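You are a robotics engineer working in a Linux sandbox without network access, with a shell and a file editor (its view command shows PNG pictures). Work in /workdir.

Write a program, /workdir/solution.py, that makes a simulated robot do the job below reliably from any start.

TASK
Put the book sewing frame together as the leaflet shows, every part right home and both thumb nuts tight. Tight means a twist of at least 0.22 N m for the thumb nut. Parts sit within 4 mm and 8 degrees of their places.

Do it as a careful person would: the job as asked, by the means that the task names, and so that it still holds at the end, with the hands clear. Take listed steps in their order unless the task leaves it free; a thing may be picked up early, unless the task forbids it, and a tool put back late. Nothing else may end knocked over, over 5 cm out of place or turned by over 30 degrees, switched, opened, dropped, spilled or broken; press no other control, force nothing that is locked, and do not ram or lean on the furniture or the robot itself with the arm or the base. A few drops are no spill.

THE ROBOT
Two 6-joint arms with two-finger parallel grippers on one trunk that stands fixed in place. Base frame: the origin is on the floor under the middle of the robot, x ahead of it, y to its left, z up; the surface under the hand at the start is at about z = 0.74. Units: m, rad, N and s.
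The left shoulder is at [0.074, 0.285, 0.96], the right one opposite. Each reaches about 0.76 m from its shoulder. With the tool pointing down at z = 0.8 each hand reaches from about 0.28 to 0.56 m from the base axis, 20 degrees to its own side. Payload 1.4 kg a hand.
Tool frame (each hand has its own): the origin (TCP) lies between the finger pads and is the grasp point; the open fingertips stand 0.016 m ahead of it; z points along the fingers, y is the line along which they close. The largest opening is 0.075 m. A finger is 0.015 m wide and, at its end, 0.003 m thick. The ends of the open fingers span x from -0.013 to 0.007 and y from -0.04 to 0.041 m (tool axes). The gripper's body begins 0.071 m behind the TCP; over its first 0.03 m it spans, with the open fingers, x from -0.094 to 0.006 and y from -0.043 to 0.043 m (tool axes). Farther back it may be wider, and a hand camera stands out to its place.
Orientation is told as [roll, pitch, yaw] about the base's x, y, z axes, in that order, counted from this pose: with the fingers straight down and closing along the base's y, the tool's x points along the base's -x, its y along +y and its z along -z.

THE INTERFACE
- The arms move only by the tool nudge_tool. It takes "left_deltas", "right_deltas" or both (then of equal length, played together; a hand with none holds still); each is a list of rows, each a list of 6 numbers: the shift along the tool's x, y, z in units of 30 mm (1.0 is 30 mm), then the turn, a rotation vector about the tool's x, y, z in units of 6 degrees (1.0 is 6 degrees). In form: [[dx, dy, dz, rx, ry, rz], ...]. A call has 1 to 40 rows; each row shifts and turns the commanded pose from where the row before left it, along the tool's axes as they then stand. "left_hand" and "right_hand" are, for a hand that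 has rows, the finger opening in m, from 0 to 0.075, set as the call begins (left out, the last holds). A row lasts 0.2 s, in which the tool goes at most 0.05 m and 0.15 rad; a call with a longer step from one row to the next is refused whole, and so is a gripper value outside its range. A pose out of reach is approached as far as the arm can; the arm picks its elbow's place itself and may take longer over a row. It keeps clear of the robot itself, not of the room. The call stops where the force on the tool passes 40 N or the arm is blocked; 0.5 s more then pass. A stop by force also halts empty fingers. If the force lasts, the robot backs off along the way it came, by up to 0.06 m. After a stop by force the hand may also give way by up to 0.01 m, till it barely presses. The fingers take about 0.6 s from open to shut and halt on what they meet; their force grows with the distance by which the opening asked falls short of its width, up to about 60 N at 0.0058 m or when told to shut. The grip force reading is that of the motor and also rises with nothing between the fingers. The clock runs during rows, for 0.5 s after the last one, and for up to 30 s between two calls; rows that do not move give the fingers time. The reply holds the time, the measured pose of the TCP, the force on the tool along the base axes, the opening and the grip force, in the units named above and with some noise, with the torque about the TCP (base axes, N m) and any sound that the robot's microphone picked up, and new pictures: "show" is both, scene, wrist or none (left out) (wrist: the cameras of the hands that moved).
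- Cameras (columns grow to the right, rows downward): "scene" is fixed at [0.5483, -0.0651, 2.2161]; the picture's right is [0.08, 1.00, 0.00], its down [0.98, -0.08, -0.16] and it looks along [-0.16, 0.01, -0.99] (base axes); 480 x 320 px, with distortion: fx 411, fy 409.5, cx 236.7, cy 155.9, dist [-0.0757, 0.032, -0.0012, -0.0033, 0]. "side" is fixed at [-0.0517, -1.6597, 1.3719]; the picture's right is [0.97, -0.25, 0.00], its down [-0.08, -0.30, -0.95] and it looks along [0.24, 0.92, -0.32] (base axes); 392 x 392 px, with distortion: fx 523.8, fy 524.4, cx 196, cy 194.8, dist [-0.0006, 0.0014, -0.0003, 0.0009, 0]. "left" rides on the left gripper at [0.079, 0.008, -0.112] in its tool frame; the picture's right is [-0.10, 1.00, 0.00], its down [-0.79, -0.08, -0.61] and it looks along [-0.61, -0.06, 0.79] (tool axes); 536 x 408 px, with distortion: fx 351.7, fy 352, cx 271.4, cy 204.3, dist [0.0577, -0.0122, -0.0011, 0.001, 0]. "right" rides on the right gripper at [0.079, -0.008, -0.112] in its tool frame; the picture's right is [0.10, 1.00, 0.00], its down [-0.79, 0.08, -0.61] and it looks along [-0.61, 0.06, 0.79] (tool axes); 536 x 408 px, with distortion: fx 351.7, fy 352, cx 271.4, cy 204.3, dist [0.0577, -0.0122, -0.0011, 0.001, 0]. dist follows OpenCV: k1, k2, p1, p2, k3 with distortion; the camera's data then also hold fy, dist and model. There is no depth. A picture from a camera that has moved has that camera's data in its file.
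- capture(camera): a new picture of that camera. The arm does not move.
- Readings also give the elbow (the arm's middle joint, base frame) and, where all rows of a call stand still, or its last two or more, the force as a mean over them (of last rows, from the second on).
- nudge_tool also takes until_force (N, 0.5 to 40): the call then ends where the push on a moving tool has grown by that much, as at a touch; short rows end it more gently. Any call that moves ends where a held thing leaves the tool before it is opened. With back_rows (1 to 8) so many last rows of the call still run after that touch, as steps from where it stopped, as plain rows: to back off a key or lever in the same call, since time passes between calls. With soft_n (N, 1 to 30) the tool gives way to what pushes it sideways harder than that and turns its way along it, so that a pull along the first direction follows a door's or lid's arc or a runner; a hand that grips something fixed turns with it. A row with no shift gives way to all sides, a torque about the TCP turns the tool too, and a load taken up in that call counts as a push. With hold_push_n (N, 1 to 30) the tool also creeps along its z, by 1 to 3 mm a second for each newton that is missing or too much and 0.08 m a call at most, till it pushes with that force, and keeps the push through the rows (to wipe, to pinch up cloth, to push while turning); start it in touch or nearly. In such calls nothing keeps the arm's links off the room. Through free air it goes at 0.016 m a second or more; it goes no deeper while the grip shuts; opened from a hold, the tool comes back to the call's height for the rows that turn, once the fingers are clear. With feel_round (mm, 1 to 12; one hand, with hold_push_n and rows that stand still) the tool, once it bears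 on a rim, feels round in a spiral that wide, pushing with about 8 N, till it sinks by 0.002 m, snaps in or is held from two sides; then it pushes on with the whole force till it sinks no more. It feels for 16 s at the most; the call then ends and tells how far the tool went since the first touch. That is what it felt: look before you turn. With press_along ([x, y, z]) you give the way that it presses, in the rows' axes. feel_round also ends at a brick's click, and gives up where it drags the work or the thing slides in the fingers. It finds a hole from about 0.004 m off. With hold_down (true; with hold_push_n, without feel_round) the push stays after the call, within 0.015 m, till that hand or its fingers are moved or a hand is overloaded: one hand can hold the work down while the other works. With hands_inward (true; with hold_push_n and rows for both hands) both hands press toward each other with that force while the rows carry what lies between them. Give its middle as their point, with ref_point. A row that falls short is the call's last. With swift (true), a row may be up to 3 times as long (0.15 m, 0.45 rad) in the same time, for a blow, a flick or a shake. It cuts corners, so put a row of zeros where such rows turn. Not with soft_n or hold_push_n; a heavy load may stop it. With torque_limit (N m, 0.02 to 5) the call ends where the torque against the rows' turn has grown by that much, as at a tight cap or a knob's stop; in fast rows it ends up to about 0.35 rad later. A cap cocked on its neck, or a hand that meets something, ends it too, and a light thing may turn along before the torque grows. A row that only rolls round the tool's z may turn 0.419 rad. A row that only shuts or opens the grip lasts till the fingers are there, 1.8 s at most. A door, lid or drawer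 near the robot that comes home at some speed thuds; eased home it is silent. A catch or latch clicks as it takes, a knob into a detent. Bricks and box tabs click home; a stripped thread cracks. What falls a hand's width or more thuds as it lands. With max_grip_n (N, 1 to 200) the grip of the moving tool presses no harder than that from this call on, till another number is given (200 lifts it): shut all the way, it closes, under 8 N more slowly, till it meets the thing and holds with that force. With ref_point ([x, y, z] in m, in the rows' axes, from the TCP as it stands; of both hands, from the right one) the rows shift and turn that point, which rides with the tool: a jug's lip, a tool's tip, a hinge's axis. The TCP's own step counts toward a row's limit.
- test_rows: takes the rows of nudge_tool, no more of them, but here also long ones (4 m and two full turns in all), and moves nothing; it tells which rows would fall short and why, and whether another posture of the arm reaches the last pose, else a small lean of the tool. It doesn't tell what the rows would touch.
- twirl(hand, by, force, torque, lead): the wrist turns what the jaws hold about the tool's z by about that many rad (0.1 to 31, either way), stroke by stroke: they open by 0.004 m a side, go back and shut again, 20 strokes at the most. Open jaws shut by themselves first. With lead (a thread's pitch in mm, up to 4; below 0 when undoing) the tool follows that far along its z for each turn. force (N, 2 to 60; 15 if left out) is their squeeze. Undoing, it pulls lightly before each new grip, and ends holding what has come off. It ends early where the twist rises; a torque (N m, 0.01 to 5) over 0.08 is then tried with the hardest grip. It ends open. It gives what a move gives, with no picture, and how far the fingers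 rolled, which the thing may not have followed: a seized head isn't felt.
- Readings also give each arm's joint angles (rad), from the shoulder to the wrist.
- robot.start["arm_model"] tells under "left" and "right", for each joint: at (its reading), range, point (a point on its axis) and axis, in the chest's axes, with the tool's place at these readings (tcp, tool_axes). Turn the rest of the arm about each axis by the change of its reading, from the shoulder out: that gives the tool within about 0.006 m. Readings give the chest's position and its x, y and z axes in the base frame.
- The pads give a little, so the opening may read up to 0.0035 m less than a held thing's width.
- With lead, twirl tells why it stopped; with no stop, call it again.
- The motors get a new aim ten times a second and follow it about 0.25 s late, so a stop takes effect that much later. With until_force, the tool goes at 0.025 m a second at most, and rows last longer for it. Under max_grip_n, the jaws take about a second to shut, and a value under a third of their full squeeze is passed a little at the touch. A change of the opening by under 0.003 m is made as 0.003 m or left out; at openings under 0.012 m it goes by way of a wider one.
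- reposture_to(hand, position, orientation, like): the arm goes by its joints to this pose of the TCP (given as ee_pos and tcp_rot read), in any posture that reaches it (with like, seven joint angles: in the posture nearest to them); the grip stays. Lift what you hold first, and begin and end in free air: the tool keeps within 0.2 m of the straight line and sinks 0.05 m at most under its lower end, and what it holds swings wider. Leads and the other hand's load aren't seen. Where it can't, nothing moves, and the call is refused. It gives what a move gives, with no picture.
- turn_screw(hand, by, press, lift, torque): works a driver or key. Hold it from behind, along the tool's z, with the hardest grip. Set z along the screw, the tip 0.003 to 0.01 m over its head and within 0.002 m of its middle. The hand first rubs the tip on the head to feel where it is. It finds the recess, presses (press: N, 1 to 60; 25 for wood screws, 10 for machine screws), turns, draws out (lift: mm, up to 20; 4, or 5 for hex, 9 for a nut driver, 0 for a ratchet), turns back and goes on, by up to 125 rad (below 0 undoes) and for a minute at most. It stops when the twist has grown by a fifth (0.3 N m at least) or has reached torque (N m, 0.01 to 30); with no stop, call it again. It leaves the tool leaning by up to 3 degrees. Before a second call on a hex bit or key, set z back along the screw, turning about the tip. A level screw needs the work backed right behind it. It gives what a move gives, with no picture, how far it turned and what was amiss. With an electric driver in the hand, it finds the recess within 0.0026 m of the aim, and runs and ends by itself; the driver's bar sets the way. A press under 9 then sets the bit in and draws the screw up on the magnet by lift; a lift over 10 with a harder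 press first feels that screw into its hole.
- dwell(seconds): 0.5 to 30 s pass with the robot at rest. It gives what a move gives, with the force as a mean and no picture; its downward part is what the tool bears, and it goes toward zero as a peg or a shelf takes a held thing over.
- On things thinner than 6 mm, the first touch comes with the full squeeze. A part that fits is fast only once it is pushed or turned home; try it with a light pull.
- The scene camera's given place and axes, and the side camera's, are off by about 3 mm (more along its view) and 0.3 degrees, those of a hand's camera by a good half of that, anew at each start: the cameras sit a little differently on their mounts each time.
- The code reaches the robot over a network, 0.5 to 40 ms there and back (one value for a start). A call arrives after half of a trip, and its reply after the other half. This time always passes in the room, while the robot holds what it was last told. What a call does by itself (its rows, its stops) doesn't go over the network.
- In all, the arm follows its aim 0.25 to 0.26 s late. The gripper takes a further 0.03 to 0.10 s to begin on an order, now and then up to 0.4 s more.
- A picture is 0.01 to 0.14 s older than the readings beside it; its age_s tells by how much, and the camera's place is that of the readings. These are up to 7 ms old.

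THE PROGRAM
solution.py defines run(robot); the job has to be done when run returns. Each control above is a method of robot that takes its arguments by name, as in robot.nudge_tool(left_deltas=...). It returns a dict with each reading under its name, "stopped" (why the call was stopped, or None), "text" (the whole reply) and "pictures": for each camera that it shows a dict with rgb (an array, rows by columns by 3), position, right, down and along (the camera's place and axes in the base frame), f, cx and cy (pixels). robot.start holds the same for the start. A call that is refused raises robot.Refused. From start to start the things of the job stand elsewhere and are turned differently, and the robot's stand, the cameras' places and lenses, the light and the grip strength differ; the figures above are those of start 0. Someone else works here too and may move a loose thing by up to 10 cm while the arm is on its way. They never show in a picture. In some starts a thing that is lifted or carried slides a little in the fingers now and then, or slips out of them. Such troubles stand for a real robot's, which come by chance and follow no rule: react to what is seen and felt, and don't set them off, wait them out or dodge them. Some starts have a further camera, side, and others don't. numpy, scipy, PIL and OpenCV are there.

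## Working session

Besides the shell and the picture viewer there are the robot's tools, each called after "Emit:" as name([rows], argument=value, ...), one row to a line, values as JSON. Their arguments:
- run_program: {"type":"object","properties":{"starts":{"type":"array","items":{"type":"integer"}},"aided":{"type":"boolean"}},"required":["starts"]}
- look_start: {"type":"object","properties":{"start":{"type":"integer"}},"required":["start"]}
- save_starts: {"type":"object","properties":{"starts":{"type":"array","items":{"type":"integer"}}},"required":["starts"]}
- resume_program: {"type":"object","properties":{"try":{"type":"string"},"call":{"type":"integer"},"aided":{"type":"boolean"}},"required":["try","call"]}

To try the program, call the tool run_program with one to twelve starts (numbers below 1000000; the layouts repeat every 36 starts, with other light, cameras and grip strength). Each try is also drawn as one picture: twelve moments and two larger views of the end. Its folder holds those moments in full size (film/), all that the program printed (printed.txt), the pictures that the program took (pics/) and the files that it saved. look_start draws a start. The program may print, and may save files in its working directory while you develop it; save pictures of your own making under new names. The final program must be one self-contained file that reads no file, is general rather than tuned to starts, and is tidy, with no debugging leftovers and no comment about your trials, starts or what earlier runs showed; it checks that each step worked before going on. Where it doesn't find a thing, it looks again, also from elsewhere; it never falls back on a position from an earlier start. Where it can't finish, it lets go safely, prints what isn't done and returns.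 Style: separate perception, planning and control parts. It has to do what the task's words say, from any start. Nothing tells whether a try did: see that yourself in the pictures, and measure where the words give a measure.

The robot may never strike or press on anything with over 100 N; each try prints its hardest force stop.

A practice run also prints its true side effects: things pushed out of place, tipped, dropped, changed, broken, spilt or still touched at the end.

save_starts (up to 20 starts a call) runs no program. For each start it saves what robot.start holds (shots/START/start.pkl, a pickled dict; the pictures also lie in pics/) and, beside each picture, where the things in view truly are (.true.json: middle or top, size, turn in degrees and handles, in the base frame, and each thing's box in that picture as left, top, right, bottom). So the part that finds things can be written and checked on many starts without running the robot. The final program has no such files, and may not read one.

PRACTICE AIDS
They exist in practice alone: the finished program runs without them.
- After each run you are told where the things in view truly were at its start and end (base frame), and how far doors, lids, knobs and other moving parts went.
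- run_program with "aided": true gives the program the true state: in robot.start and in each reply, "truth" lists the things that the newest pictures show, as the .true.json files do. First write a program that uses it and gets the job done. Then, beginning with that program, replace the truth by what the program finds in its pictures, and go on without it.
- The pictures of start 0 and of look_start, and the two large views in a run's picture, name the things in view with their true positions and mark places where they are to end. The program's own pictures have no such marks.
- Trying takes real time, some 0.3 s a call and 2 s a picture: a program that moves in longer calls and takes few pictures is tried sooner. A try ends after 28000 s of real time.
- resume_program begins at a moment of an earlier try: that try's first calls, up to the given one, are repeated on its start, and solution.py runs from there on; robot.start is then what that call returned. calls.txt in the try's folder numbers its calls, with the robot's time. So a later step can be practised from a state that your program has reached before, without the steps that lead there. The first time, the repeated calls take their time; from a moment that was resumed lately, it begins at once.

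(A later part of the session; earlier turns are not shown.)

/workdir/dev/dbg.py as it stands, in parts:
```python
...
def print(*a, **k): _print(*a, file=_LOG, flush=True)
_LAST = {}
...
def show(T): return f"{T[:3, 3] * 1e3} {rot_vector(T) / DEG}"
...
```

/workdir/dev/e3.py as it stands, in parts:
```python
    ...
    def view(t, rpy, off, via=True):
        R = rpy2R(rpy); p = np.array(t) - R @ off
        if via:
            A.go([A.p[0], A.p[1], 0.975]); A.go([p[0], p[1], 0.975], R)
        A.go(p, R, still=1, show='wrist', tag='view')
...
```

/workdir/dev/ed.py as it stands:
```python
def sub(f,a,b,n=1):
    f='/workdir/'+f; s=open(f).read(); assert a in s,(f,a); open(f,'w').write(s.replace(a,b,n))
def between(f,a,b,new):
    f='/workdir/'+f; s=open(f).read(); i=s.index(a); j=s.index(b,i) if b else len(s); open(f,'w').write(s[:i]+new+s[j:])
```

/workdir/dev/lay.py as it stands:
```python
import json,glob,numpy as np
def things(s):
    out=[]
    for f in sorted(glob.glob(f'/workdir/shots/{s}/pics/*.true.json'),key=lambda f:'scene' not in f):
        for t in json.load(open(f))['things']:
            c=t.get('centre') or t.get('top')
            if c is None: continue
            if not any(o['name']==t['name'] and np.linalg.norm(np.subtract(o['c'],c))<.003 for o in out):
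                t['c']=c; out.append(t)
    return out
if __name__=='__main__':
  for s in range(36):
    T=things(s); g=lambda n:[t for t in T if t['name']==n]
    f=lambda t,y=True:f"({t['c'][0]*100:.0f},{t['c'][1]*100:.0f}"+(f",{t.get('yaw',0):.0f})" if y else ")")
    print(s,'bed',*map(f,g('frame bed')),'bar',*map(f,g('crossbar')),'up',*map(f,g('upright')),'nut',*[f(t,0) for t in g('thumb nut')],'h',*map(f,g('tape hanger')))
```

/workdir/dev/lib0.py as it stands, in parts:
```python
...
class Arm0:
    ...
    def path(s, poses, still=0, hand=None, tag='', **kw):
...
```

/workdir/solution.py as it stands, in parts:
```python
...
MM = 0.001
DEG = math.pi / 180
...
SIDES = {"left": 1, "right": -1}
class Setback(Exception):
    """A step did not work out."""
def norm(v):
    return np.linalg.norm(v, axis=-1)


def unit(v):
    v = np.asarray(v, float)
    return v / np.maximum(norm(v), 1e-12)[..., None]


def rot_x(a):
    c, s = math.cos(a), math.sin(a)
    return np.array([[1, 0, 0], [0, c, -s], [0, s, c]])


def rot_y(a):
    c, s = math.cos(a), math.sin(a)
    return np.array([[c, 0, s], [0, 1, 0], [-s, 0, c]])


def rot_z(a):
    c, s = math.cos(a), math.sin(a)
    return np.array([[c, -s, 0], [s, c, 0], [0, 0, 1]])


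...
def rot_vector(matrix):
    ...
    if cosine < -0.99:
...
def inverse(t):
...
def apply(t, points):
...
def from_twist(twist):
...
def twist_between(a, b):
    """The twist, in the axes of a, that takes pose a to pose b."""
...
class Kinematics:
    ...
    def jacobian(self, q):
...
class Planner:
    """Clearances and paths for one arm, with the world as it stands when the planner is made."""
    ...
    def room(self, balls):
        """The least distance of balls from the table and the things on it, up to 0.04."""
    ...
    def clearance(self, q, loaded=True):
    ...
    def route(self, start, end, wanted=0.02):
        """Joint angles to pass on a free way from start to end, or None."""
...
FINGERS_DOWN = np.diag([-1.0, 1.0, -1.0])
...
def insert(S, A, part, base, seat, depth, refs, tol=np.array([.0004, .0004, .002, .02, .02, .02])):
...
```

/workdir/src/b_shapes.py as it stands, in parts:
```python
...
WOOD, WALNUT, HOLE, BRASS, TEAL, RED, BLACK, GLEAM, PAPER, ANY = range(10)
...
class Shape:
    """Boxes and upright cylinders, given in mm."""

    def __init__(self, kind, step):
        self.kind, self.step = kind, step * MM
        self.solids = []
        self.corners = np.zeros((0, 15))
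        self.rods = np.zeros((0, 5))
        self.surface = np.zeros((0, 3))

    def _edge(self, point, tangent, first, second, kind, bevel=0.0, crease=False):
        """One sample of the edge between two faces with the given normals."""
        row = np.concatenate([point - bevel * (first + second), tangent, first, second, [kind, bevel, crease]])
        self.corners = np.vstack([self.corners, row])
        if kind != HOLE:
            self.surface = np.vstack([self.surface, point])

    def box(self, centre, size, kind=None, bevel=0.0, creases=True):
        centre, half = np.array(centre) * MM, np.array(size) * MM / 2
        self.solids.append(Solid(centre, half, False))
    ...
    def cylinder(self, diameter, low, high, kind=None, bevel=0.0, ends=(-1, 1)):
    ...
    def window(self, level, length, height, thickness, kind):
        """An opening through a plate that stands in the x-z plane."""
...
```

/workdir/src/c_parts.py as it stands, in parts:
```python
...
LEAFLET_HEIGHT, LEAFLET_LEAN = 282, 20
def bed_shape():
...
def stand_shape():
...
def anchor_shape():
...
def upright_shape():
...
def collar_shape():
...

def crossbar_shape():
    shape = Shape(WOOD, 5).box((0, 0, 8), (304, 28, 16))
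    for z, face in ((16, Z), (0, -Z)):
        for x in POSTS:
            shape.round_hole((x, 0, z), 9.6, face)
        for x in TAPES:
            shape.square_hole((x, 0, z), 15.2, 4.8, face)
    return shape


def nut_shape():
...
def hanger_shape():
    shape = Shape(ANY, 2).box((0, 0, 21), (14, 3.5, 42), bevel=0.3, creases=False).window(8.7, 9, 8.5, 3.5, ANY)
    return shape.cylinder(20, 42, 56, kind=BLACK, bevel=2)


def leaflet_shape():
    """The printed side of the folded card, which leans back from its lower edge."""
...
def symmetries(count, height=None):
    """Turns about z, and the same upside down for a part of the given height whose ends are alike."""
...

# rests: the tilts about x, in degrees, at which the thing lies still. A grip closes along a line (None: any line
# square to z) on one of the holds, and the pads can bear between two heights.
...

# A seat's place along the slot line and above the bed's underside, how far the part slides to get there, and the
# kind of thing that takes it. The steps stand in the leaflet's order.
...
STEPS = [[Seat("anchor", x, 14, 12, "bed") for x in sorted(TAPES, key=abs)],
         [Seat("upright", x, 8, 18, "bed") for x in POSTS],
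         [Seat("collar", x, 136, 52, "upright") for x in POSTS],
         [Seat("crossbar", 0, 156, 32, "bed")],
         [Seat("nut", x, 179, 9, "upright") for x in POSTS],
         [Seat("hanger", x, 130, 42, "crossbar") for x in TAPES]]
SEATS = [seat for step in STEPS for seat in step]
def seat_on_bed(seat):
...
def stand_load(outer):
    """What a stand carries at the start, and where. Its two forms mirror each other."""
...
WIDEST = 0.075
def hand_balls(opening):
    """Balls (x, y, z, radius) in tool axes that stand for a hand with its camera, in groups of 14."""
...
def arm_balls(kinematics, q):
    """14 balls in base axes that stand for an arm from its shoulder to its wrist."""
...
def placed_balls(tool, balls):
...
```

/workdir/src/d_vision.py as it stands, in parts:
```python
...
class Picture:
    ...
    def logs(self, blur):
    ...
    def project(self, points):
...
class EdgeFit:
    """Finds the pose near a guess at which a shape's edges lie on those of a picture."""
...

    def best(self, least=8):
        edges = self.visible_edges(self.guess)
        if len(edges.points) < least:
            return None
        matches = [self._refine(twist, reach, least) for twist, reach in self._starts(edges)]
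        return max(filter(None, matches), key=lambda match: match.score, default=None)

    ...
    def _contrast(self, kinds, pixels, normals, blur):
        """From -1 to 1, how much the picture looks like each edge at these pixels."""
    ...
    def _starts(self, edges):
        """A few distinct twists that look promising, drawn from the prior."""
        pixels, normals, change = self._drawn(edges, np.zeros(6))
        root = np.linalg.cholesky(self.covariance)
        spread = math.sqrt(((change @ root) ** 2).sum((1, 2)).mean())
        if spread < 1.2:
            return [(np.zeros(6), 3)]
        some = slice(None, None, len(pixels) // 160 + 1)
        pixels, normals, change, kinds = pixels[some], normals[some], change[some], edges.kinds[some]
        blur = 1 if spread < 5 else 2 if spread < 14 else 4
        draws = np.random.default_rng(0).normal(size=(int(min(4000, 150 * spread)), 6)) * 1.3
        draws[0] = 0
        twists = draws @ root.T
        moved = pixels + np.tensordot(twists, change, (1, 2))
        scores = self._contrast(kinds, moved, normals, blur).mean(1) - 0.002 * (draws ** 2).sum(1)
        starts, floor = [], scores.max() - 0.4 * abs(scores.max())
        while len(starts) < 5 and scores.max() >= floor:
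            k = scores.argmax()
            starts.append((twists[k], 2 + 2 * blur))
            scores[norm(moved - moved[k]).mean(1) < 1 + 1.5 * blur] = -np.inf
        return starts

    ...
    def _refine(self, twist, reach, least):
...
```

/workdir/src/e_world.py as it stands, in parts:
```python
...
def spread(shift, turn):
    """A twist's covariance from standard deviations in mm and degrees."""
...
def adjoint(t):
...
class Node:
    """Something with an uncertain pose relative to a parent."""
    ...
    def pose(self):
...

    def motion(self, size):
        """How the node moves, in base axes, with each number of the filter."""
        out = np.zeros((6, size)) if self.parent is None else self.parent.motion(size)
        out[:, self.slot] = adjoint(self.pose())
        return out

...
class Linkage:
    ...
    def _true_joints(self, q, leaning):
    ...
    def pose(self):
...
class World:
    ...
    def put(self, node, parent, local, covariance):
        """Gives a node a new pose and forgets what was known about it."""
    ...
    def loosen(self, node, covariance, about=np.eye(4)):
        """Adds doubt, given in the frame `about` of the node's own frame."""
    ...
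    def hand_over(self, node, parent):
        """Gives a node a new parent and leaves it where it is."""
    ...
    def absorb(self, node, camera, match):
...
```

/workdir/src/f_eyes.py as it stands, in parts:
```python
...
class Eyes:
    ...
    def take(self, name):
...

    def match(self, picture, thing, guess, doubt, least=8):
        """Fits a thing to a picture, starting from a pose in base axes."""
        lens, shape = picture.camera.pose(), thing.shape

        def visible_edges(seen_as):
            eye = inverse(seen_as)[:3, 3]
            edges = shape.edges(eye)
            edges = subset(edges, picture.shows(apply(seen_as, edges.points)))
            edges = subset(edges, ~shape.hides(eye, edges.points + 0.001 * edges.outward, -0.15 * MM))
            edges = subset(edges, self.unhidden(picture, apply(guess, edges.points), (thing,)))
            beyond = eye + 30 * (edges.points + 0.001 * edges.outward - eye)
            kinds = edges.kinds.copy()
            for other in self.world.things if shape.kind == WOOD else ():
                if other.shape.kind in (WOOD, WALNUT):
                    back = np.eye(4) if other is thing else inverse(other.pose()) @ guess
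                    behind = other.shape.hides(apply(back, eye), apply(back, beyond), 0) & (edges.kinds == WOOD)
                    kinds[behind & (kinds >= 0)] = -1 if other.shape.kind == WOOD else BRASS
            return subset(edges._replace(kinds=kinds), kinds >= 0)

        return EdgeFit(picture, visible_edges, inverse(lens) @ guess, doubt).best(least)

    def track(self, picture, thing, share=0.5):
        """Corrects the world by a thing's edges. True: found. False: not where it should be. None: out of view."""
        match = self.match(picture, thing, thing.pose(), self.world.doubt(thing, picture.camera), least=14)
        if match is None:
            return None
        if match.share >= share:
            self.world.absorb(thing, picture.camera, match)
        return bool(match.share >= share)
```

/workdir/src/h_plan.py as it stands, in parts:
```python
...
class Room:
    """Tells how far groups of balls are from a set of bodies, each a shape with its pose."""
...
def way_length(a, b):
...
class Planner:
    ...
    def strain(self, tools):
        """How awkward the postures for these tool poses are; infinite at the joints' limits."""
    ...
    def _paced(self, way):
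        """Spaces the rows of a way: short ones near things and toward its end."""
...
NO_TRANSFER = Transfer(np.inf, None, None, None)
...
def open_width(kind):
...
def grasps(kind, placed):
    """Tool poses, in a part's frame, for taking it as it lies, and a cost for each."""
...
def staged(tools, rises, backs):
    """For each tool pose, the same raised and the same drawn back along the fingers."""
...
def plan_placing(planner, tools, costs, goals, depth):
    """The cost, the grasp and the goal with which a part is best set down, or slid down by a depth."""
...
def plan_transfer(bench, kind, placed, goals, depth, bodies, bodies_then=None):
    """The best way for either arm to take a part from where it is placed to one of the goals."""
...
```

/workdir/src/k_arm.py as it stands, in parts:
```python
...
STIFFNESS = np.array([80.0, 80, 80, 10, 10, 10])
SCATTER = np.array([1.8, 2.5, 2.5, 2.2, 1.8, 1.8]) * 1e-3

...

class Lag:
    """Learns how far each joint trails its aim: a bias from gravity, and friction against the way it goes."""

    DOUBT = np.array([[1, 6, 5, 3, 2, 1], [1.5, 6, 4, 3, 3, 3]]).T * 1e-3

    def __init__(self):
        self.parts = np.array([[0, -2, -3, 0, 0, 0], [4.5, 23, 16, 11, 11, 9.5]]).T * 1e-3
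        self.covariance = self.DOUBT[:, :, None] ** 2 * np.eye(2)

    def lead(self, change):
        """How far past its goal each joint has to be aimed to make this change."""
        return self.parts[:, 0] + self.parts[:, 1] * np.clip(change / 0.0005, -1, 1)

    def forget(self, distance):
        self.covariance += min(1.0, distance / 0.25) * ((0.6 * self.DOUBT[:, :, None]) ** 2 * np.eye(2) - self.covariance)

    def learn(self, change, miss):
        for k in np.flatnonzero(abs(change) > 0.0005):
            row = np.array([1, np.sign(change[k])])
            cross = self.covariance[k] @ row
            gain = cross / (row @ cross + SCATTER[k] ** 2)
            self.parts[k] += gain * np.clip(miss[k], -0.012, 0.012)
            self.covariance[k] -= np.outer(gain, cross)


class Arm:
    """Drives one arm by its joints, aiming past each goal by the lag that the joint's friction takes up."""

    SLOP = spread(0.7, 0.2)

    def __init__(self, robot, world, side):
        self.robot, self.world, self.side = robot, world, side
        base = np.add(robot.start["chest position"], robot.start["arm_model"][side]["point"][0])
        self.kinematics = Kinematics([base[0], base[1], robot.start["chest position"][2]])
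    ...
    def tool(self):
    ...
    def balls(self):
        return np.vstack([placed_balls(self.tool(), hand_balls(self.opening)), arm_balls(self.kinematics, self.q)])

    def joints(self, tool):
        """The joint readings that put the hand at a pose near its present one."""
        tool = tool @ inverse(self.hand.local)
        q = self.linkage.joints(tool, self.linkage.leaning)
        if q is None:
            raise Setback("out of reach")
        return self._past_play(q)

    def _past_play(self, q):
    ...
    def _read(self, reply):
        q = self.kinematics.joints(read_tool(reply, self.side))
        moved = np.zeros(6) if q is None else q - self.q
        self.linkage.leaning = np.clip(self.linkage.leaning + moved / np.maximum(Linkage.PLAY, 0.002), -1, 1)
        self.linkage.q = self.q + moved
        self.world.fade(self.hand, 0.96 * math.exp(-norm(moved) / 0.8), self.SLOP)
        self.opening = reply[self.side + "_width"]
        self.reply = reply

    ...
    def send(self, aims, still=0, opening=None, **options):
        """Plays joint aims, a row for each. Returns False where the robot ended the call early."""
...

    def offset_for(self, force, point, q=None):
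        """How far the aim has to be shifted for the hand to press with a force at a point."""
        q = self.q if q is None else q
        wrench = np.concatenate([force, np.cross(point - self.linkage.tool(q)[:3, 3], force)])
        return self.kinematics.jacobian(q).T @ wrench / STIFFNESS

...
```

```bash
cd /workdir && cat > src/g_bench.py <<'E'
# ------------------------------------------------------------------------------------------------------
# Finding things on the table
# ------------------------------------------------------------------------------------------------------

TABLE_LEVEL = 0.74
FURNITURE = ("leaflet", "bed", "stand")

# What makes each material stand out in log(red, green, blue).
HUES = {WOOD: (2, -1, 0), WALNUT: (1, -1, 0), BRASS: (0.7, 0.7, -1), TEAL: (-1, 0, 1.3), RED: (1.2, -1, 0),
        BLACK: (0.3, -1.3, 0), PAPER: (0.5, 0, 0.5)}


def resting(kind, tilt, spin=0):
    """A thing's pose as it lies on the plane z = 0."""
    axes = rot_x(tilt * DEG) @ rot_z(spin * DEG)
    return pose(-(KINDS[kind].shape.surface @ axes[2]).min() * Z, axes)


def level_frame(thing):
    """The base's axes at a thing's middle, in the thing's own frame."""
    return pose(thing.shape.middle, thing.pose()[:3, :3].T)


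def middle_of(thing):
    return apply(thing.pose(), thing.shape.middle)


def hull(pixels):
    return cv2.convexHull(np.asarray(pixels, np.float32).reshape(-1, 2))[:, 0]


def centroid(polygon):
    moments = cv2.moments(polygon)
    return np.array([moments["m10"], moments["m01"]]) / moments["m00"] if moments["m00"] > 1 else polygon.mean(0)


def overlap(a, b):
    shared = cv2.intersectConvexConvex(a, b)[0]
    return shared / max(cv2.contourArea(a) + cv2.contourArea(b) - shared, 1e-6)


def on_level(picture, pixels, level):
    lens = picture.camera.pose()
    rays = picture.rays(pixels) @ lens[:3, :3].T
    return lens[:3, 3] + rays * ((level - lens[2, 3]) / np.minimum(rays[:, 2:], -0.05))


def silhouette(picture, seen):
    """The outline of points in the camera's axes, cut off at the picture's border."""
    return hull(np.clip(picture.project(seen), 0, picture.size - 1))


class Bench:
    """The things on the table, as far as the pictures have shown them."""

    SEED_DOUBT = ((3, 3, 0.3), (0.1, 0.1, 8))
    FOUND = 0.55

    def __init__(self, world, arms, eyes):
        self.world, self.arms, self.eyes = world, arms, eyes
        self.things = {kind: [Node(world, kind, spec.shape) for _ in range(spec.count)] for kind, spec in KINDS.items()}
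        self.bed = self.things["bed"][0]
        self.level, self.outline = TABLE_LEVEL, None
        self.unread_stands = list(self.things["stand"])

    def knows(self, thing):
        return thing in self.world.things

    def lose(self, thing):
        if self.knows(thing):
            self.world.hand_over(thing, None)
            self.world.things.remove(thing)

    def missing(self):
        """The kinds of which something has yet to be found."""
        waiting = [kind for kind, _ in stand_load(1)] if self.unread_stands else []
        return [kind for kind, things in self.things.items() if kind not in waiting and not all(map(self.knows, things))]

    def inset(self, points):
        """How far points lie inside the table's outline."""
        inward = unit(np.roll(self.outline, -1, 0) - self.outline) @ [[0, 1], [-1, 0]]
        return (points[..., :2] @ inward.T - (self.outline * inward).sum(1)).min(-1)

    def floor(self, point):
        """The level of what lies under a point."""
        for thing in filter(self.knows, self.things["bed"] + self.things["stand"]):
            top = thing.shape.solids[0].half
            if (abs(apply(inverse(thing.pose()), point)) < top)[:2].all():
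                return self.level + 2 * top[2]
        return self.level

    def overlook(self):
        """Finds the table and the large things with the scene camera. Returns where small ones seem to lie."""
        picture = self.eyes.take("scene")
        if self.outline is None:
            self.outline = self._table_outline(picture)
        for thing in self.world.things:
            if thing.name in FURNITURE:
                self.eyes.track(picture, thing)
        for kind in self.missing():
            if kind in FURNITURE + ("crossbar",):
                self._discover(picture, kind)
        return [(kind, place) for kind in self.missing() for _, place in self._blobs(picture, kind)]

    def look(self, arm):
        """Takes a picture with a hand camera. Tells for each thing whether it was found; None if out of view."""
        picture = self.eyes.take(arm.side)
        eye = picture.camera.pose()[:3, 3]
        near = [thing for thing in self.world.things
                if thing.name != "leaflet" and norm(middle_of(thing) - eye) < 0.36 + 2 * thing.shape.radius]
        seen = {thing: self._follow(picture, thing) for thing in sorted(near, key=lambda thing: -thing.shape.radius)}
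        for stand in self.unread_stands[:]:
            if seen.get(stand):
                self._read_stand(picture, stand)
        for kind in self.missing():
            seen.update((thing, True) for thing in self._discover(picture, kind))
        return seen

    def _follow(self, picture, thing):
        """Tracks a thing, and widens the search where it may have slid."""
        found = self.eyes.track(picture, thing)
        if found is not False or (thing.parent is not None and thing.parent.shape is not None):
            return found
        slide, about = spread((6, 6, 0), (0, 0, min(10, 0.4 / thing.shape.radius))), level_frame(thing)
        if thing.parent is not None:
            slide, about = spread((5, 0.3, 8), (0.5, 10, 0.5)), inverse(thing.local)
        doubt = self.world.doubt(thing, picture.camera) + adjoint(about) @ slide @ adjoint(about).T
        match = self.eyes.fit(picture, thing, doubt).best()
        if match is None or match.share < self.FOUND:
            return False
        self.world.loosen(thing, slide, about)
        self.world.absorb(thing, picture.camera, match)
        return True

    def _table_outline(self, picture):
        green = picture.logs(1) @ np.float32([-0.7, 1, -0.3])
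        mask = cv2.morphologyEx((green > 0.5 * np.percentile(green, 88)).astype(np.uint8), cv2.MORPH_OPEN, np.ones((3, 3)))
        contours = cv2.findContours(mask, cv2.RETR_EXTERNAL, cv2.CHAIN_APPROX_SIMPLE)[0]
        return hull(on_level(picture, max(contours, key=cv2.contourArea), self.level)[:, :2]).astype(float)

    def _read_stand(self, picture, stand):
        """Finds out which way round a stand is, and so where its parts are."""
        play = {"collar": spread((1, 1, 0.1), 0), "upright": spread((0.5, 0.5, 0.1), (0.3, 0.3, 1)),
                "anchor": spread((0.5, 0.5, 0.1), (2, 0.3, 1.5))}

        def load(turn, outer):
            parts = []
            for kind, local in stand_load(outer):
                parts.append(next(part for part in self.things[kind] if not self.knows(part)))
                self.world.put(parts[-1], stand, turn @ local, play[kind])
            return parts

        options = []
        for form in itertools.product(KINDS["stand"].symmetries, (1, -1)):
            parts = load(*form)
            matches = [self.eyes.fit(picture, part).best() for part in parts]
            options.append((sum(match.share for match in matches if match), form))
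            for part in parts:
                self.lose(part)
        (second, _), (best, form) = sorted(options, key=lambda option: option[0])[-2:]
        if best > max(1.5, second + 0.7):
            self.unread_stands.remove(stand)
            for part in load(*form):
                self.eyes.track(picture, part)

    def _unexplained(self, picture, kind):
        """A mask of where in a picture a missing thing could show."""
        back = inverse(picture.camera.pose())
        grid = np.stack(np.meshgrid(*(np.arange(2, size, 4) for size in picture.size)), -1)
        places = on_level(picture, grid, self.level + 0.01).reshape(*grid.shape[:2], 3)
        mask = (self.inset(places) > (-0.25 if kind == "leaflet" else -0.015)).astype(np.uint8)
        mask = cv2.resize(mask, tuple(map(int, picture.size)), interpolation=cv2.INTER_NEAREST) * (1 - picture.covered)
        for thing in self.world.things:
            seen = apply(back @ thing.pose(), thing.shape.surface)
            if (thing.name == "leaflet" or (thing.name in FURNITURE) == (kind in FURNITURE + ("crossbar",))) and seen[:, 2].min() > 0.02:
                cv2.fillConvexPoly(mask, np.round(silhouette(picture, seen)).astype(np.int32), 0)
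        return mask

    def _blobs(self, picture, kind):
        """Outlines and places of the patches that have a kind's colour and about its size, the boldest first."""
        shape, mask = KINDS[kind].shape, self._unexplained(picture, kind)
        if not mask.any():
            return []
        hue = picture.logs(1) @ np.float32(HUES[shape.kind])
        sides = np.sort(np.ptp(shape.patch, axis=0))
        back, blobs = inverse(picture.camera.pose()), []
        for threshold in np.linspace(*np.percentile(hue[mask > 0], [40, 100]), 14)[2:-1]:
            contours = cv2.findContours(mask * (hue > threshold), cv2.RETR_LIST, cv2.CHAIN_APPROX_SIMPLE)[0]
            for contour in contours:
                area, outline = -cv2.contourArea(contour, True), hull(contour)
                if area < max(3, 0.6 * cv2.contourArea(outline)):
                    continue
                place = on_level(picture, centroid(outline), self.level + 0.027 + sides[0] / 2)[0]
                place = on_level(picture, centroid(outline), self.floor(place) + sides[0] / 2)[0]
                scale = picture.focal[0] / apply(back, place)[2]
                length = max(cv2.minAreaRect(outline)[1]) / scale
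                if 0.4 * sides[0] * sides[2] < area / scale ** 2 < 2 * sides[1] * sides[2] and 0.65 < length / sides[2] < 1.6:
                    same = next((b for b in blobs if norm(b[0][1] - place) < 0.4 * sides[1]), None)
                    if same is None:
                        blobs.append(same := [])
                    same.append((outline, place))
        return [same[len(same) // 2] for same in sorted(blobs, key=len, reverse=True)[:8]]

    def _guesses(self, picture, kind, outline, place):
        """The resting poses in which a thing would fill a patch's outline."""
        spec, back, guesses = KINDS[kind], inverse(picture.camera.pose()), []
        yaws = np.linspace(0, 2 * math.pi, max(16, round(400 * spec.shape.radius)), endpoint=False)
        for rest in spec.rests:
            upright = rest[0] % 180 == 0
            for yaw in yaws[yaws < (2 * math.pi / spec.turns if upright else 7)]:
                placed = pose(axes=rot_z(yaw)) @ resting(kind, *rest)
                middle = apply(placed, spec.shape.patch).mean(0)
                placed[:3, 3] += [*(place - middle)[:2], self.floor(place)]
                for _ in range(3):
                    drawn = silhouette(picture, apply(back @ placed, spec.shape.patch))
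                    wanted, got = on_level(picture, [centroid(outline), centroid(drawn)], self.floor(place) + middle[2])
                    placed[:3, 3] += wanted - got
                guesses.append((overlap(drawn, outline), placed))
        enough = max(0.4, max(share for share, _ in guesses) - 0.005 / spec.shape.radius - 0.05)
        return [placed for share, placed in guesses if share >= enough]

    def _discover(self, picture, kind):
        """Fits the missing things of a kind to the patches of a picture, and returns those that were found."""
        found = []
        for outline, place in self._blobs(picture, kind):
            lost = [thing for thing in self.things[kind] if not self.knows(thing)]
            if not lost:
                break
            thing = min(lost, key=lambda thing: norm(middle_of(thing) - place))
            if norm(place - picture.camera.pose()[:3, 3]) < 0.2 + 14 * thing.shape.radius ** 1.0 and self._identify(picture, thing, outline, place):
                found.append(thing)
        return found

    def _identify(self, picture, thing, outline, place):
        former, tries = thing.local, []

        def suppose(placed, covariance):
            self.world.put(thing, None, placed, 0)
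            self.world.loosen(thing, covariance, level_frame(thing))
            return self.eyes.fit(picture, thing)

        size = thing.shape.radius
        seed = spread((1 + 20 * size, 1 + 20 * size, 0), (0, 0, min(8, 0.4 / size)))
        guesses = sorted(self._guesses(picture, thing.name, outline, place), key=lambda g: -suppose(g, seed).promise())
        for wobble in (spread(0, 0), spread((0, 0, 3), (10, 10, 0)))[:1 if thing.name in FURNITURE else 2]:
            for guess in guesses[:3]:
                match = suppose(guess, seed + wobble).best(least=25)
                if match and match.share > self.FOUND:
                    tries.append((match.score * (0.75 if wobble.any() else 1), guess, wobble, match))
        if not tries:
            self.lose(thing)
            thing.local = former
            return False
        _, guess, wobble, match = max(tries, key=lambda entry: entry[0])
        alike = guess @ from_twist(match.twist) @ symmetries(KINDS[thing.name].turns)
        suppose(min(alike, key=lambda placed: norm(twist_between(former, placed)[3:])), 0.1 * seed + wobble)
        match = self.eyes.fit(picture, thing).best() or match
        self.world.loosen(thing, spread((20, 20, 0), (0, 0, 10)), level_frame(thing))
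        self.world.absorb(thing, picture.camera, match)
        return True


E
cd dev && python - <<'E'
from ed import *
sub('src/b_shapes.py','''        self.surface = np.zeros((0, 3))
''','''        self.surface = np.zeros((0, 3))
        self.patch = np.zeros((0, 3))
''')
sub('src/b_shapes.py','''            self.surface = np.vstack([self.surface, point])
''','''            self.surface = np.vstack([self.surface, point])
        if kind == self.kind:
            self.patch = np.vstack([self.patch, point])
''')
sub('src/b_shapes.py','"""Boxes and upright cylinders, given in mm."""','"""Boxes and upright cylinders, given in mm. The patch is the part of the surface that has the main colour."""')
sub('src/c_parts.py','''    shape = Shape(ANY, 2).box((0, 0, 21), (14, 3.5, 42), bevel=0.3, creases=False).window(8.7, 9, 8.5, 3.5, ANY)
    return shape.cylinder(20, 42, 56, kind=BLACK, bevel=2)''','''    shape = Shape(BLACK, 2).box((0, 0, 21), (14, 3.5, 42), kind=ANY, bevel=0.3, creases=False)
    return shape.window(8.7, 9, 8.5, 3.5, ANY).cylinder(20, 42, 56, bevel=2)''')
between('src/c_parts.py','# rests: the tilts','# A seat\'s place','''# turns: how often a thing looks the same in a full turn. rests: the tilts about x (and spins about z), in degrees, at
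# which it lies still. A grip closes along a line (None: any that is square to z) on one of the holds, and the pads
# can bear between two heights.
Grip = namedtuple("Grip", "line width holds low high")
Kind = namedtuple("Kind", "count shape turns symmetries rests grip")
STANDING, LYING = (0, 0), (90, 0)
KINDS = {
    "leaflet": Kind(1, leaflet_shape(), 1, symmetries(1), [(LEAFLET_LEAN, 0)], None),
    "bed": Kind(1, bed_shape(), 1, symmetries(1), [STANDING], None),
    "stand": Kind(2, stand_shape(), 2, symmetries(2), [STANDING], None),
    "crossbar": Kind(1, crossbar_shape(), 2, symmetries(2, 16), [STANDING],
                     Grip(Y, 28, [(x, 0, 8) for x in (0, -20, 20, -40, 40)], 0, 16)),
    "upright": Kind(2, upright_shape(), 4, symmetries(4), [LYING, (90, 30), (90, 60), STANDING],
                    Grip(None, 27, [(0, 0, 121)], 115, 128)),
    "collar": Kind(2, collar_shape(), 16, symmetries(16, 20), [STANDING, LYING], Grip(None, 30, [(0, 0, 10)], 0, 20)),
    "nut": Kind(2, nut_shape(), 8, symmetries(16, 18), [STANDING, LYING], Grip(None, 36, [(0, 0, 9)], 0, 18)),
    "anchor": Kind(4, anchor_shape(), 2, symmetries(2), [LYING, STANDING], Grip(X, 28, [(0, 0, 28), (0, 0, 19)], 0, 34)),
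    "hanger": Kind(4, hanger_shape(), 2, symmetries(2), [(79, 0), STANDING, (180, 0)], Grip(None, 20, [(0, 0, 50)], 42, 56)),
}

''')
sub('src/d_vision.py','''    def best(self, least=8):
        edges = self.visible_edges(self.guess)
        if len(edges.points) < least:
            return None
        matches = [self._refine(twist, reach, least) for twist, reach in self._starts(edges)]
''','''    def promise(self):
        """A quick measure of how well the guess may turn out."""
        edges = self.visible_edges(self.guess)
        return self._starts(edges)[0][0] * len(edges.points) ** 0.5 if len(edges.points) else 0

    def best(self, least=14):
        edges = self.visible_edges(self.guess)
        if len(edges.points) < least:
            return None
        matches = [self._refine(twist, reach, least) for _, twist, reach in self._starts(edges)]
''')
sub('src/d_vision.py','return [(np.zeros(6), 3)]','return [(self._contrast(edges.kinds, pixels[None], normals, 1).mean(), np.zeros(6), 3)]')
sub('src/d_vision.py','starts.append((twists[k], 2 + 2 * blur))','starts.append((scores[k], twists[k], 2 + 2 * blur))')
sub('src/d_vision.py','"""A few distinct twists that look promising, drawn from the prior."""','"""A few distinct twists that look promising, drawn from the prior, each with a score and a search range."""')
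sub('src/f_eyes.py','''    def match(self, picture, thing, guess, doubt, least=8):
        """Fits a thing to a picture, starting from a pose in base axes."""
        lens, shape = picture.camera.pose(), thing.shape
''','''    def fit(self, picture, thing, doubt=None):
        """Sets up the fit of a thing to a picture, starting from where it is believed to be."""
        lens, shape, guess = picture.camera.pose(), thing.shape, thing.pose()
        doubt = self.world.doubt(thing, picture.camera) if doubt is None else doubt
''')
sub('src/f_eyes.py','inverse(lens) @ guess, doubt).best(least)','inverse(lens) @ guess, doubt)')
sub('src/f_eyes.py','match = self.match(picture, thing, thing.pose(), self.world.doubt(thing, picture.camera), least=14)','match = self.fit(picture, thing).best()')
between('src/k_arm.py','class Lag:','class Arm:','''class Lag:
    """Learns how far each joint trails its aim: a bias, and friction against the way it goes."""

    DOUBT = np.array([[1, 3, 3, 3, 2, 1], [1.5, 4, 4, 3, 2, 2]]).T * 1e-3

    def __init__(self):
        self.parts = np.array([np.zeros(6), [6, 6.5, 15, 11, 11.7, 11.5]]).T * 1e-3
        self.covariance = self.DOUBT[:, :, None] ** 2 * np.eye(2)

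    def lead(self, q, change):
        """How far past its goal each joint has to be aimed to make this change. Friction grows with the load."""
        upper, fore, wrist = np.cumsum(q[1:4])
        hand = math.sin(wrist) * (1 + math.cos(q[4])) / 2
        loads = np.abs([0, 2.3 * (hand + 4 * math.sin(fore - 0.25) + 6.5 * math.sin(upper)), 0, 10 * hand, 0, 0])
        return self.parts[:, 0] + (self.parts[:, 1] + loads * 1e-3) * np.clip(change / 0.0005, -1, 1)

    def forget(self, distance):
        self.covariance += min(1.0, distance / 0.25) * ((0.7 * self.DOUBT[:, :, None]) ** 2 * np.eye(2) - self.covariance)

    def learn(self, change, miss):
        for k in np.flatnonzero(abs(change) > 0.0005):
            row = np.array([1, np.sign(change[k])])
            cross = self.covariance[k] @ row
            gain = cross / (row @ cross + SCATTER[k] ** 2)
            self.parts[k] += gain * np.clip(miss[k], -0.012, 0.012)
            self.covariance[k] -= np.outer(gain, cross)


''')
sub('src/k_arm.py','SCATTER = np.array([1.8, 2.5, 2.5, 2.2, 1.8, 1.8]) * 1e-3','SCATTER = np.array([2.0, 3.0, 4.5, 3.2, 2.3, 2.6]) * 1e-3')
sub('src/k_arm.py','''        return np.vstack([placed_balls(self.tool(), hand_balls(self.opening)), arm_balls(self.kinematics, self.q)])''','''        return np.vstack([*placed_balls(self.tool(), hand_balls(self.opening)), arm_balls(self.kinematics, self.q)])''')
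sub('src/k_arm.py','''        if q is None:
            raise Setback("out of reach")''','''        if np.isnan(q).any():
            raise Setback(f"the {self.side} arm does not reach")''')
sub('src/k_arm.py','moved = np.zeros(6) if q is None else q - self.q','moved = np.nan_to_num(q - self.q)')
between('src/k_arm.py','    def offset_for',None,'''    def offset_for(self, point, force, torque=(0, 0, 0)):
        """How far the aim has to be shifted for the hand to exert a force and a torque at a point."""
        wrench = np.concatenate([force, torque + np.cross(point - self.tool()[:3, 3], force)])
        return self.kinematics.jacobian(self.q).T @ wrench / STIFFNESS

    def follow(self, path, still=1, extra=0.0, learn=True, **options):
        """Moves through joint angles, a row for each."""
        changes = np.diff([self.q, *path], axis=0)
        aims = [q + self.lag.lead(q, change) + extra for q, change in zip(path, changes)]
        before = self.q
        if not self.send(aims, still, **options):
            raise Setback(f"the {self.side} arm stopped: {self.reply['stopped'] or 'out of reach'}")
        self.lag.forget(way_length(before, self.q) + 0.003)
        if learn:
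            self.lag.learn(changes[-1], path[-1] - self.q)

    def line(self, tool, step=0.008, **options):
        start = self.tool()
        twist = twist_between(start, tool)
        count = max(1, math.ceil(max(norm(twist[:3]) / step, norm(twist[3:]) / 0.1)))
        self.follow([self.joints(start @ from_twist(twist * (k + 1) / count)) for k in range(count)], **options)

    def effects(self, point):
        """How a point that rides with the hand shifts and turns with each joint."""
        return adjoint(pose(self.tool()[:3, 3] - point)) @ self.linkage.jacobian()

    def settle(self, tool, point, weights, tries=3):
        """Steps toward a pose, by as few joints as will do, till the weighted miss at a point of the hand is under 1."""
        subsets = np.array(list(itertools.product((0, 1), repeat=6)))
        for _ in range(tries):
            now = self.tool()
            miss = weights @ np.concatenate([apply(tool, point) - apply(now, point), rot_vector(tool @ inverse(now))])
            if norm(miss) < 1:
                break
            effects = (weights @ self.effects(apply(now, point))) * subsets[:, None]
            changes = np.linalg.pinv(effects) @ miss * subsets
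            left = norm((effects @ changes[..., None])[..., 0] - miss) ** 2 + 0.5 * ((effects * SCATTER) ** 2).sum((1, 2))
            self.follow([self._past_play(self.q + changes[1 + left[1:].argmin()])])

    def dip(self, point, depth):
        """Lowers a point by the shoulder alone, so that friction keeps the other joints just where they are."""
        change = -np.eye(6)[1] * depth / self.effects(point)[2, 1]
        self.follow([self.q + change * share for share in ((0.35, 0.7, 1) if depth > 0 else (1,))], learn=False)

    def grip(self, opening, **options):
        """Moves the fingers with the joints slack."""
        self.send([self.q + self.lag.lead(self.q, 0)], still=3, opening=opening, **options)


''')
sub('src/e_world.py','''    def motion(self, size):
        joints = adjoint(pose(self.pose()[:3, 3])) @ self.kinematics.jacobian(self._true_joints(self.q, self.leaning))
''','''    def jacobian(self):
        return self.kinematics.jacobian(self._true_joints(self.q, self.leaning))

    def motion(self, size):
        joints = adjoint(pose(self.pose()[:3, 3])) @ self.jacobian()
''')
E
cat > /workdir/src/i_plan.py <<'E'
# ------------------------------------------------------------------------------------------------------
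# Laying the work out
# ------------------------------------------------------------------------------------------------------

LEAFLET_BULK = Shape(PAPER, 1000).box((0, 0, 142), (440, 16, 300)).box((0, -60, 70), (440, 120, 240))
STAND_BULK = Shape(WALNUT, 1000).box((0, 0, 105), (190, 135, 210))
PARKED = np.array([1.55, -0.25, 1.75, 1.25, 0, 0])
STROKE_STEP = 0.125


def bodies_of(bench, but=()):
    """The shape and pose of everything that an arm has to keep clear of."""
    bulky = {**dict.fromkeys(bench.unread_stands, STAND_BULK), **dict.fromkeys(bench.things["leaflet"], LEAFLET_BULK)}
    return [(bulky.get(thing, thing.shape), thing.pose()) for thing in bench.world.things if thing not in but]


def frame_bodies(bed, seat):
    """The frame on a bed at this pose, as it stands when a seat is the last of its step to be filled."""
    done = SEATS[:max(k for k, other in enumerate(SEATS) if other.kind == seat.kind) + 1]
    return [(KINDS["bed"].shape, bed)] + [(KINDS[other.kind].shape, bed @ seat_on_bed(other)) for other in done if other != seat]


def goals_of(bed, seat):
    return bed @ seat_on_bed(seat) @ KINDS[seat.kind].symmetries


def gaps(bodies, shape, poses):
    """How far a shape is from the bodies at each of the poses."""
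    return Room(bodies).clearance(placed_balls(poses, np.pad(shape.surface[None, ::2], ((0, 0), (0, 0), (0, 1)))))


def plan_view(bench, point, distance, arms, earlier):
    """An arm and a posture from which its camera sees a point, if possible from elsewhere than the earlier places."""
    best = (np.inf, None, None)
    for arm in arms:
        planner = Planner(arm, bench.level, bodies_of(bench), WIDEST)
        mount = bench.eyes.cameras[arm.side].local
        yaw, tilt, reach = (a.ravel() for a in np.meshgrid(np.arange(24) * 15 * DEG, np.linspace(-0.4, 0.5, 7), (1, 1.15, 1.3)))
        target = apply(mount, unit([0, -0.2, 1]) * distance * reach[:, None])
        tools = pose(point, rot_z(yaw) @ rot_y(-tilt) @ FINGERS_DOWN) @ pose(-target)
        eyes = apply(tools, mount[:3, 3])
        costs = planner.strain(tools) + (tilt + 0.1) ** 2 + 3 * (reach - 1)
        costs += sum(2 * np.exp(-(norm(eyes - eye) / (0.4 * distance)) ** 2) for eye in earlier)
        costs += 0.5 * np.nan_to_num(way_length(arm.q, arm.linkage.joints(tools)))
        for k in np.argsort(costs):
            if costs[k] >= best[0]:
                break
            q, sight = planner.joints(tools[k]), np.linspace(eyes[k], point + 0.015 * Z, 40)[:-5]
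            if planner.clearance(q[None])[0] > 0.03 and planner.room.clearance(np.pad(sight, ((0, 0), (0, 1)))[None, None])[0] > 0.012:
                best = (costs[k], arm, q)
    return best[1:]


def plan_strokes(bench, place, bodies):
    """The cost, the arm, the grasp and the headings of the best stroke for turning a nut down at a place."""
    tools, _ = grasps("nut", np.eye(4))
    tools = tools[(tools[:, 1, 1] > 0.999) & (tools[:, 0, 2] > -0.01)][::2][:3]
    headings = np.arange(math.pi, -math.pi, -STROKE_STEP)
    options = [(np.inf, None, None, None)]
    for arm, grasp in itertools.product(bench.arms.values(), tools):
        planner = Planner(arm, bench.level, bodies, open_width("nut"))
        stages = staged(pose(place, rot_z(headings)) @ grasp, (0,), (0.02,))
        q = planner.joints(stages)
        able = (q[..., 2] > 0.95).all(1) & (abs(q[:, 0, 3:]) < [1.35, 1.1, 1.9]).all(1)
        if able.any() and bodies:
            able[able] = planner.clearance(q[able, 0]) > 0.0015
        runs = [list(run) for ok, run in itertools.groupby(range(len(able)), able.__getitem__) if ok]
        run = max(runs, key=len, default=[])
        if len(run) > 6:
            cost = 2 / (len(run) * STROKE_STEP) + 1.5 * grasp[0, 2] ** 2 + 3 * (np.maximum(1.5 - q[run, 0, 2], 0) ** 2).mean()
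            options.append((cost, arm, grasp, headings[run]))
    return min(options, key=lambda option: option[0])


def slide(start, end, count):
    """Poses along the bed's way from one pose to another."""
    return np.array([start @ from_twist(twist_between(start, end) * share) for share in np.linspace(0, 1, count)])


def plan_bed(bench):
    """Where the bed should stand, so that the crossbar and the nuts are within easy reach."""
    now, shape = bench.bed.pose(), bench.bed.shape
    stands = [(stand.shape, stand.pose()) for stand in bench.things["stand"]]
    loose = [thing for thing in bench.world.things if thing.parent is None and thing.name not in FURNITURE]
    spare = min(0.015, gaps(stands, shape, now[None])[0] - 0.001)
    bar, nuts = STEPS[3][0], STEPS[4]
    bar_grasps = grasps("crossbar", np.eye(4))
    planners = [Planner(arm, bench.level, [], open_width("crossbar")) for arm in bench.arms.values()]
    moves = np.array(list(itertools.product(np.arange(-0.24, 0.061, 0.03), np.linspace(-0.08, 0.08, 5), (-0.25, 0, 0.25))))
    efforts = 3 * norm(moves * [1, 1.5, 0.4])
    efforts += 0.6 * (efforts > 0.001)
    best = (np.inf, now)
    for effort, (x, y, turn) in sorted(zip(efforts, map(tuple, moves))):
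        bed = pose((x, y, 0)) @ now @ pose(axes=rot_z(turn))
        way = slide(now, bed, 7)
        if effort + 1.2 > best[0]:
            break
        if effort > 0.001 and (gaps(stands, shape, way).min() < spare or bench.inset(apply(bed, shape.surface)).min() < 0.01):
            continue
        cost = effort + min(plan_placing(p, *bar_grasps, goals_of(bed, bar), bar.depth * MM)[0] for p in planners)
        cost += sum(plan_strokes(bench, (bed @ seat_on_bed(nut))[:3, 3], [])[0] for nut in nuts)
        cost += sum(20 * max(0, 0.36 - (bed @ seat_on_bed(nut))[0, 3]) for nut in nuts)
        if cost < best[0] and effort > 0.001:
            cost += 0.15 * sum(gaps([(shape, at) for at in way], thing.shape, thing.pose()[None])[0] < 0.015 for thing in loose)
        if cost < best[0]:
            best = (cost, bed)
    return best[1]


def free_spots(bench, kind, bodies, chance):
    """Poses at which a part could be laid on the table, those nearest to where an arm works best first."""
    shape, count = KINDS[kind].shape, 4000
    places = np.column_stack([chance.uniform([0.24, -0.62], [0.6, 0.62], (count, 2)), np.full(count, bench.level)])
    rest = resting(kind, *KINDS[kind].rests[0])
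    spots = pose(places, rot_z(chance.uniform(0, 2 * math.pi, count))) @ pose(-apply(rest, shape.middle) * [1, 1, 0]) @ rest
    spots = spots[bench.inset(apply(spots, shape.surface[::8])).min(1) > 0.022]
    spots = spots[gaps(bodies, shape, spots) > 0.018] if len(spots) else spots
    reach = np.min([norm((spots[:, :3, 3] - arm.kinematics.base)[:, :2]) for arm in bench.arms.values()], 0)
    return spots[np.argsort(abs(reach - 0.32) + chance.uniform(0, 0.15, len(spots)))]


def plan_shift(bench, part, bodies, keep_off, onward, chance):
    """A transfer that lays a part down where it is handier. onward tells the cost of going on from a pose."""
    options = []
    for spot in free_spots(bench, part.name, bodies + keep_off, chance)[:250]:
        step = plan_transfer(bench, part.name, part.pose(), spot @ KINDS[part.name].symmetries, 0, bodies)
        if np.isfinite(step.cost):
            options.append(step._replace(cost=step.cost + min(onward(spot), 50) + norm((spot - part.pose())[:3, 3])))
        if sum(option.cost < 50 for option in options) >= 10:
            break
    return min(options, key=lambda option: option.cost, default=NO_TRANSFER)


E
cat > /workdir/dev/e15.py <<'E'
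def run(robot):
    out = []
    try:
        W = World(); arms = {s: Arm(robot, W, s) for s in SIDES}
        def shot(n):
            r = robot.capture(camera=n); out.append((n, r['pictures'][n], {s: (a.q.copy(), a.linkage.leaning.copy(), a.opening) for s, a in arms.items()}))
        def go(A, q): A.follow(Planner(A, .74, [], WIDEST).route(q), still=2)
        for s, A in arms.items():
            A.follow(Planner(A, .74, [], WIDEST)._paced([A.q, A.q - [0, .2, 0, 0, 0, 0], PARKED * [SIDES[s], 1, 1, 1, 1, 1]]))
        shot('scene')
        for s, A in arms.items():
            P = Planner(A, .74, [], WIDEST); k = SIDES[s]
            for x, y, z, yaw, tilt in ((.33, .16, 1.03, -.5, -.1), (.3, .1, 1.02, -1.2, -.3), (.4, .3, 1.02, 0, .05), (.3, .42, 1.02, .8, -.3)):
                go(A, A.joints(pose([x, k * y, z], rot_z(k * yaw) @ rot_y(-tilt) @ FINGERS_DOWN))); shot(s)
            if s == 'left': go(A, PARKED * [k, 1, 1, 1, 1, 1])
    except Exception: _print(_tb.format_exc())
    _pk.dump((robot.start, out), open('survey.pkl', 'wb'))
E
cd /workdir; python - <<'E'
import sys; sys.path.insert(0,'dev')
from ed import *
between('dev/dbg.py','_match0 = Eyes.match','_track0 =','''_best0 = EdgeFit.best
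def _best(self, *a, **k):
    m = _best0(self, *a, **k); _LAST['m'] = m; return m
EdgeFit.best = _best
''')
E
cat src/[a-k]_*.py dev/dbg.py dev/e15.py > solution.py; mkdir -p /tmp/w; cd /tmp/w; python - <<'E'
exec(open('/workdir/solution.py').read())
K=Kinematics([.06,.3,.96])
np.set_printoptions(precision=2)
for x, y, z, yaw, tilt in ((.33, .16, 1.03, -.5, -.1), (.3, .1, 1.02, -1.2, -.3), (.4, .3, 1.02, 0, .05), (.3, .42, 1.02, .8, -.3)):
    _print(K.joints(pose([x, y, z], rot_z(yaw) @ rot_y(-tilt) @ FINGERS_DOWN)))
_print(K.tool(PARKED))
E
```

```text
[-0.48  0.42  1.13  1.69 -0.    0.02]
[-0.81  0.6   0.97  1.85 -0.11  0.38]
[ 0.    0.42  1.15  1.52 -0.    0.  ]
[ 0.55  0.42  1.25  1.76  0.07 -0.24]
[[-0.02 -1.    0.01  0.07]
 [-0.92  0.02  0.38  0.55]
 [-0.38  0.   -0.92  1.05]
 [ 0.    0.    0.    1.  ]]
```

```bash
cd /workdir && cat > dev/t7.py <<'E'
import sys,time,pickle,os
sys.path.insert(0,'/workdir/dev'); os.chdir('/tmp/w')
from lay import things
import glob
for f in sorted(glob.glob('/workdir/src/[a-k]_*.py')): exec(compile(open(f).read(),f,'exec'))
np.set_printoptions(precision=1,suppress=True,linewidth=200)
ims=[]
for s in map(int,sys.argv[1:]):
    class R:
        start=pickle.load(open(f'/workdir/shots/{s}/start.pkl','rb'))
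        def capture(camera): return R.start
    W=World(); arms={k:Arm(R,W,k) for k in SIDES}; E=Eyes(R,W,arms); b=Bench(W,arms,E); t=time.time()
    hints=b.overlook(); p=E.take('scene'); im=np.array(R.start['pictures']['scene']['rgb']); back=inverse(p.camera.pose())
    for th in W.things:
        for u,v in p.project(apply(back@th.pose(),th.shape.surface[::2])): cv2.circle(im,(round(u),round(v)),0,(0,255,255))
    for k,pl in hints:
        if k in('nut','hanger'): u,v=p.project(apply(back,pl)); cv2.circle(im,(round(u),round(v)),8,(255,0,0) if k=='nut' else (255,255,0))
    cv2.polylines(im,[np.round(p.project(apply(back,np.c_[b.outline,np.full(len(b.outline),.74)]))).astype(np.int32)],True,(255,0,255))
    print(s,[th.name for th in W.things],round(time.time()-t,1)); ims.append(im)
while len(ims)%3: ims.append(ims[0]*0)
cv2.imwrite('/workdir/v/a.png',np.vstack([np.hstack(ims[i:i+3]) for i in range(0,len(ims),3)])[...,::-1])
E
python dev/t7.py 1 7 10 16 19 22 28 31 34
```

```text
1 ['leaflet', 'bed', 'stand', 'stand', 'crossbar'] 4.6
7 ['leaflet', 'bed', 'stand', 'stand'] 6.5
10 ['bed', 'stand', 'stand', 'crossbar'] 4.7
16 ['leaflet', 'bed', 'stand', 'stand'] 4.4
19 ['leaflet', 'bed', 'stand', 'stand'] 3.8
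22 ['bed', 'stand', 'stand', 'crossbar'] 6.1
28 ['leaflet', 'bed', 'stand', 'stand'] 3.4
31 ['leaflet', 'bed', 'stand', 'stand', 'crossbar'] 3.0
34 ['leaflet', 'bed', 'stand', 'stand'] 3.3
```

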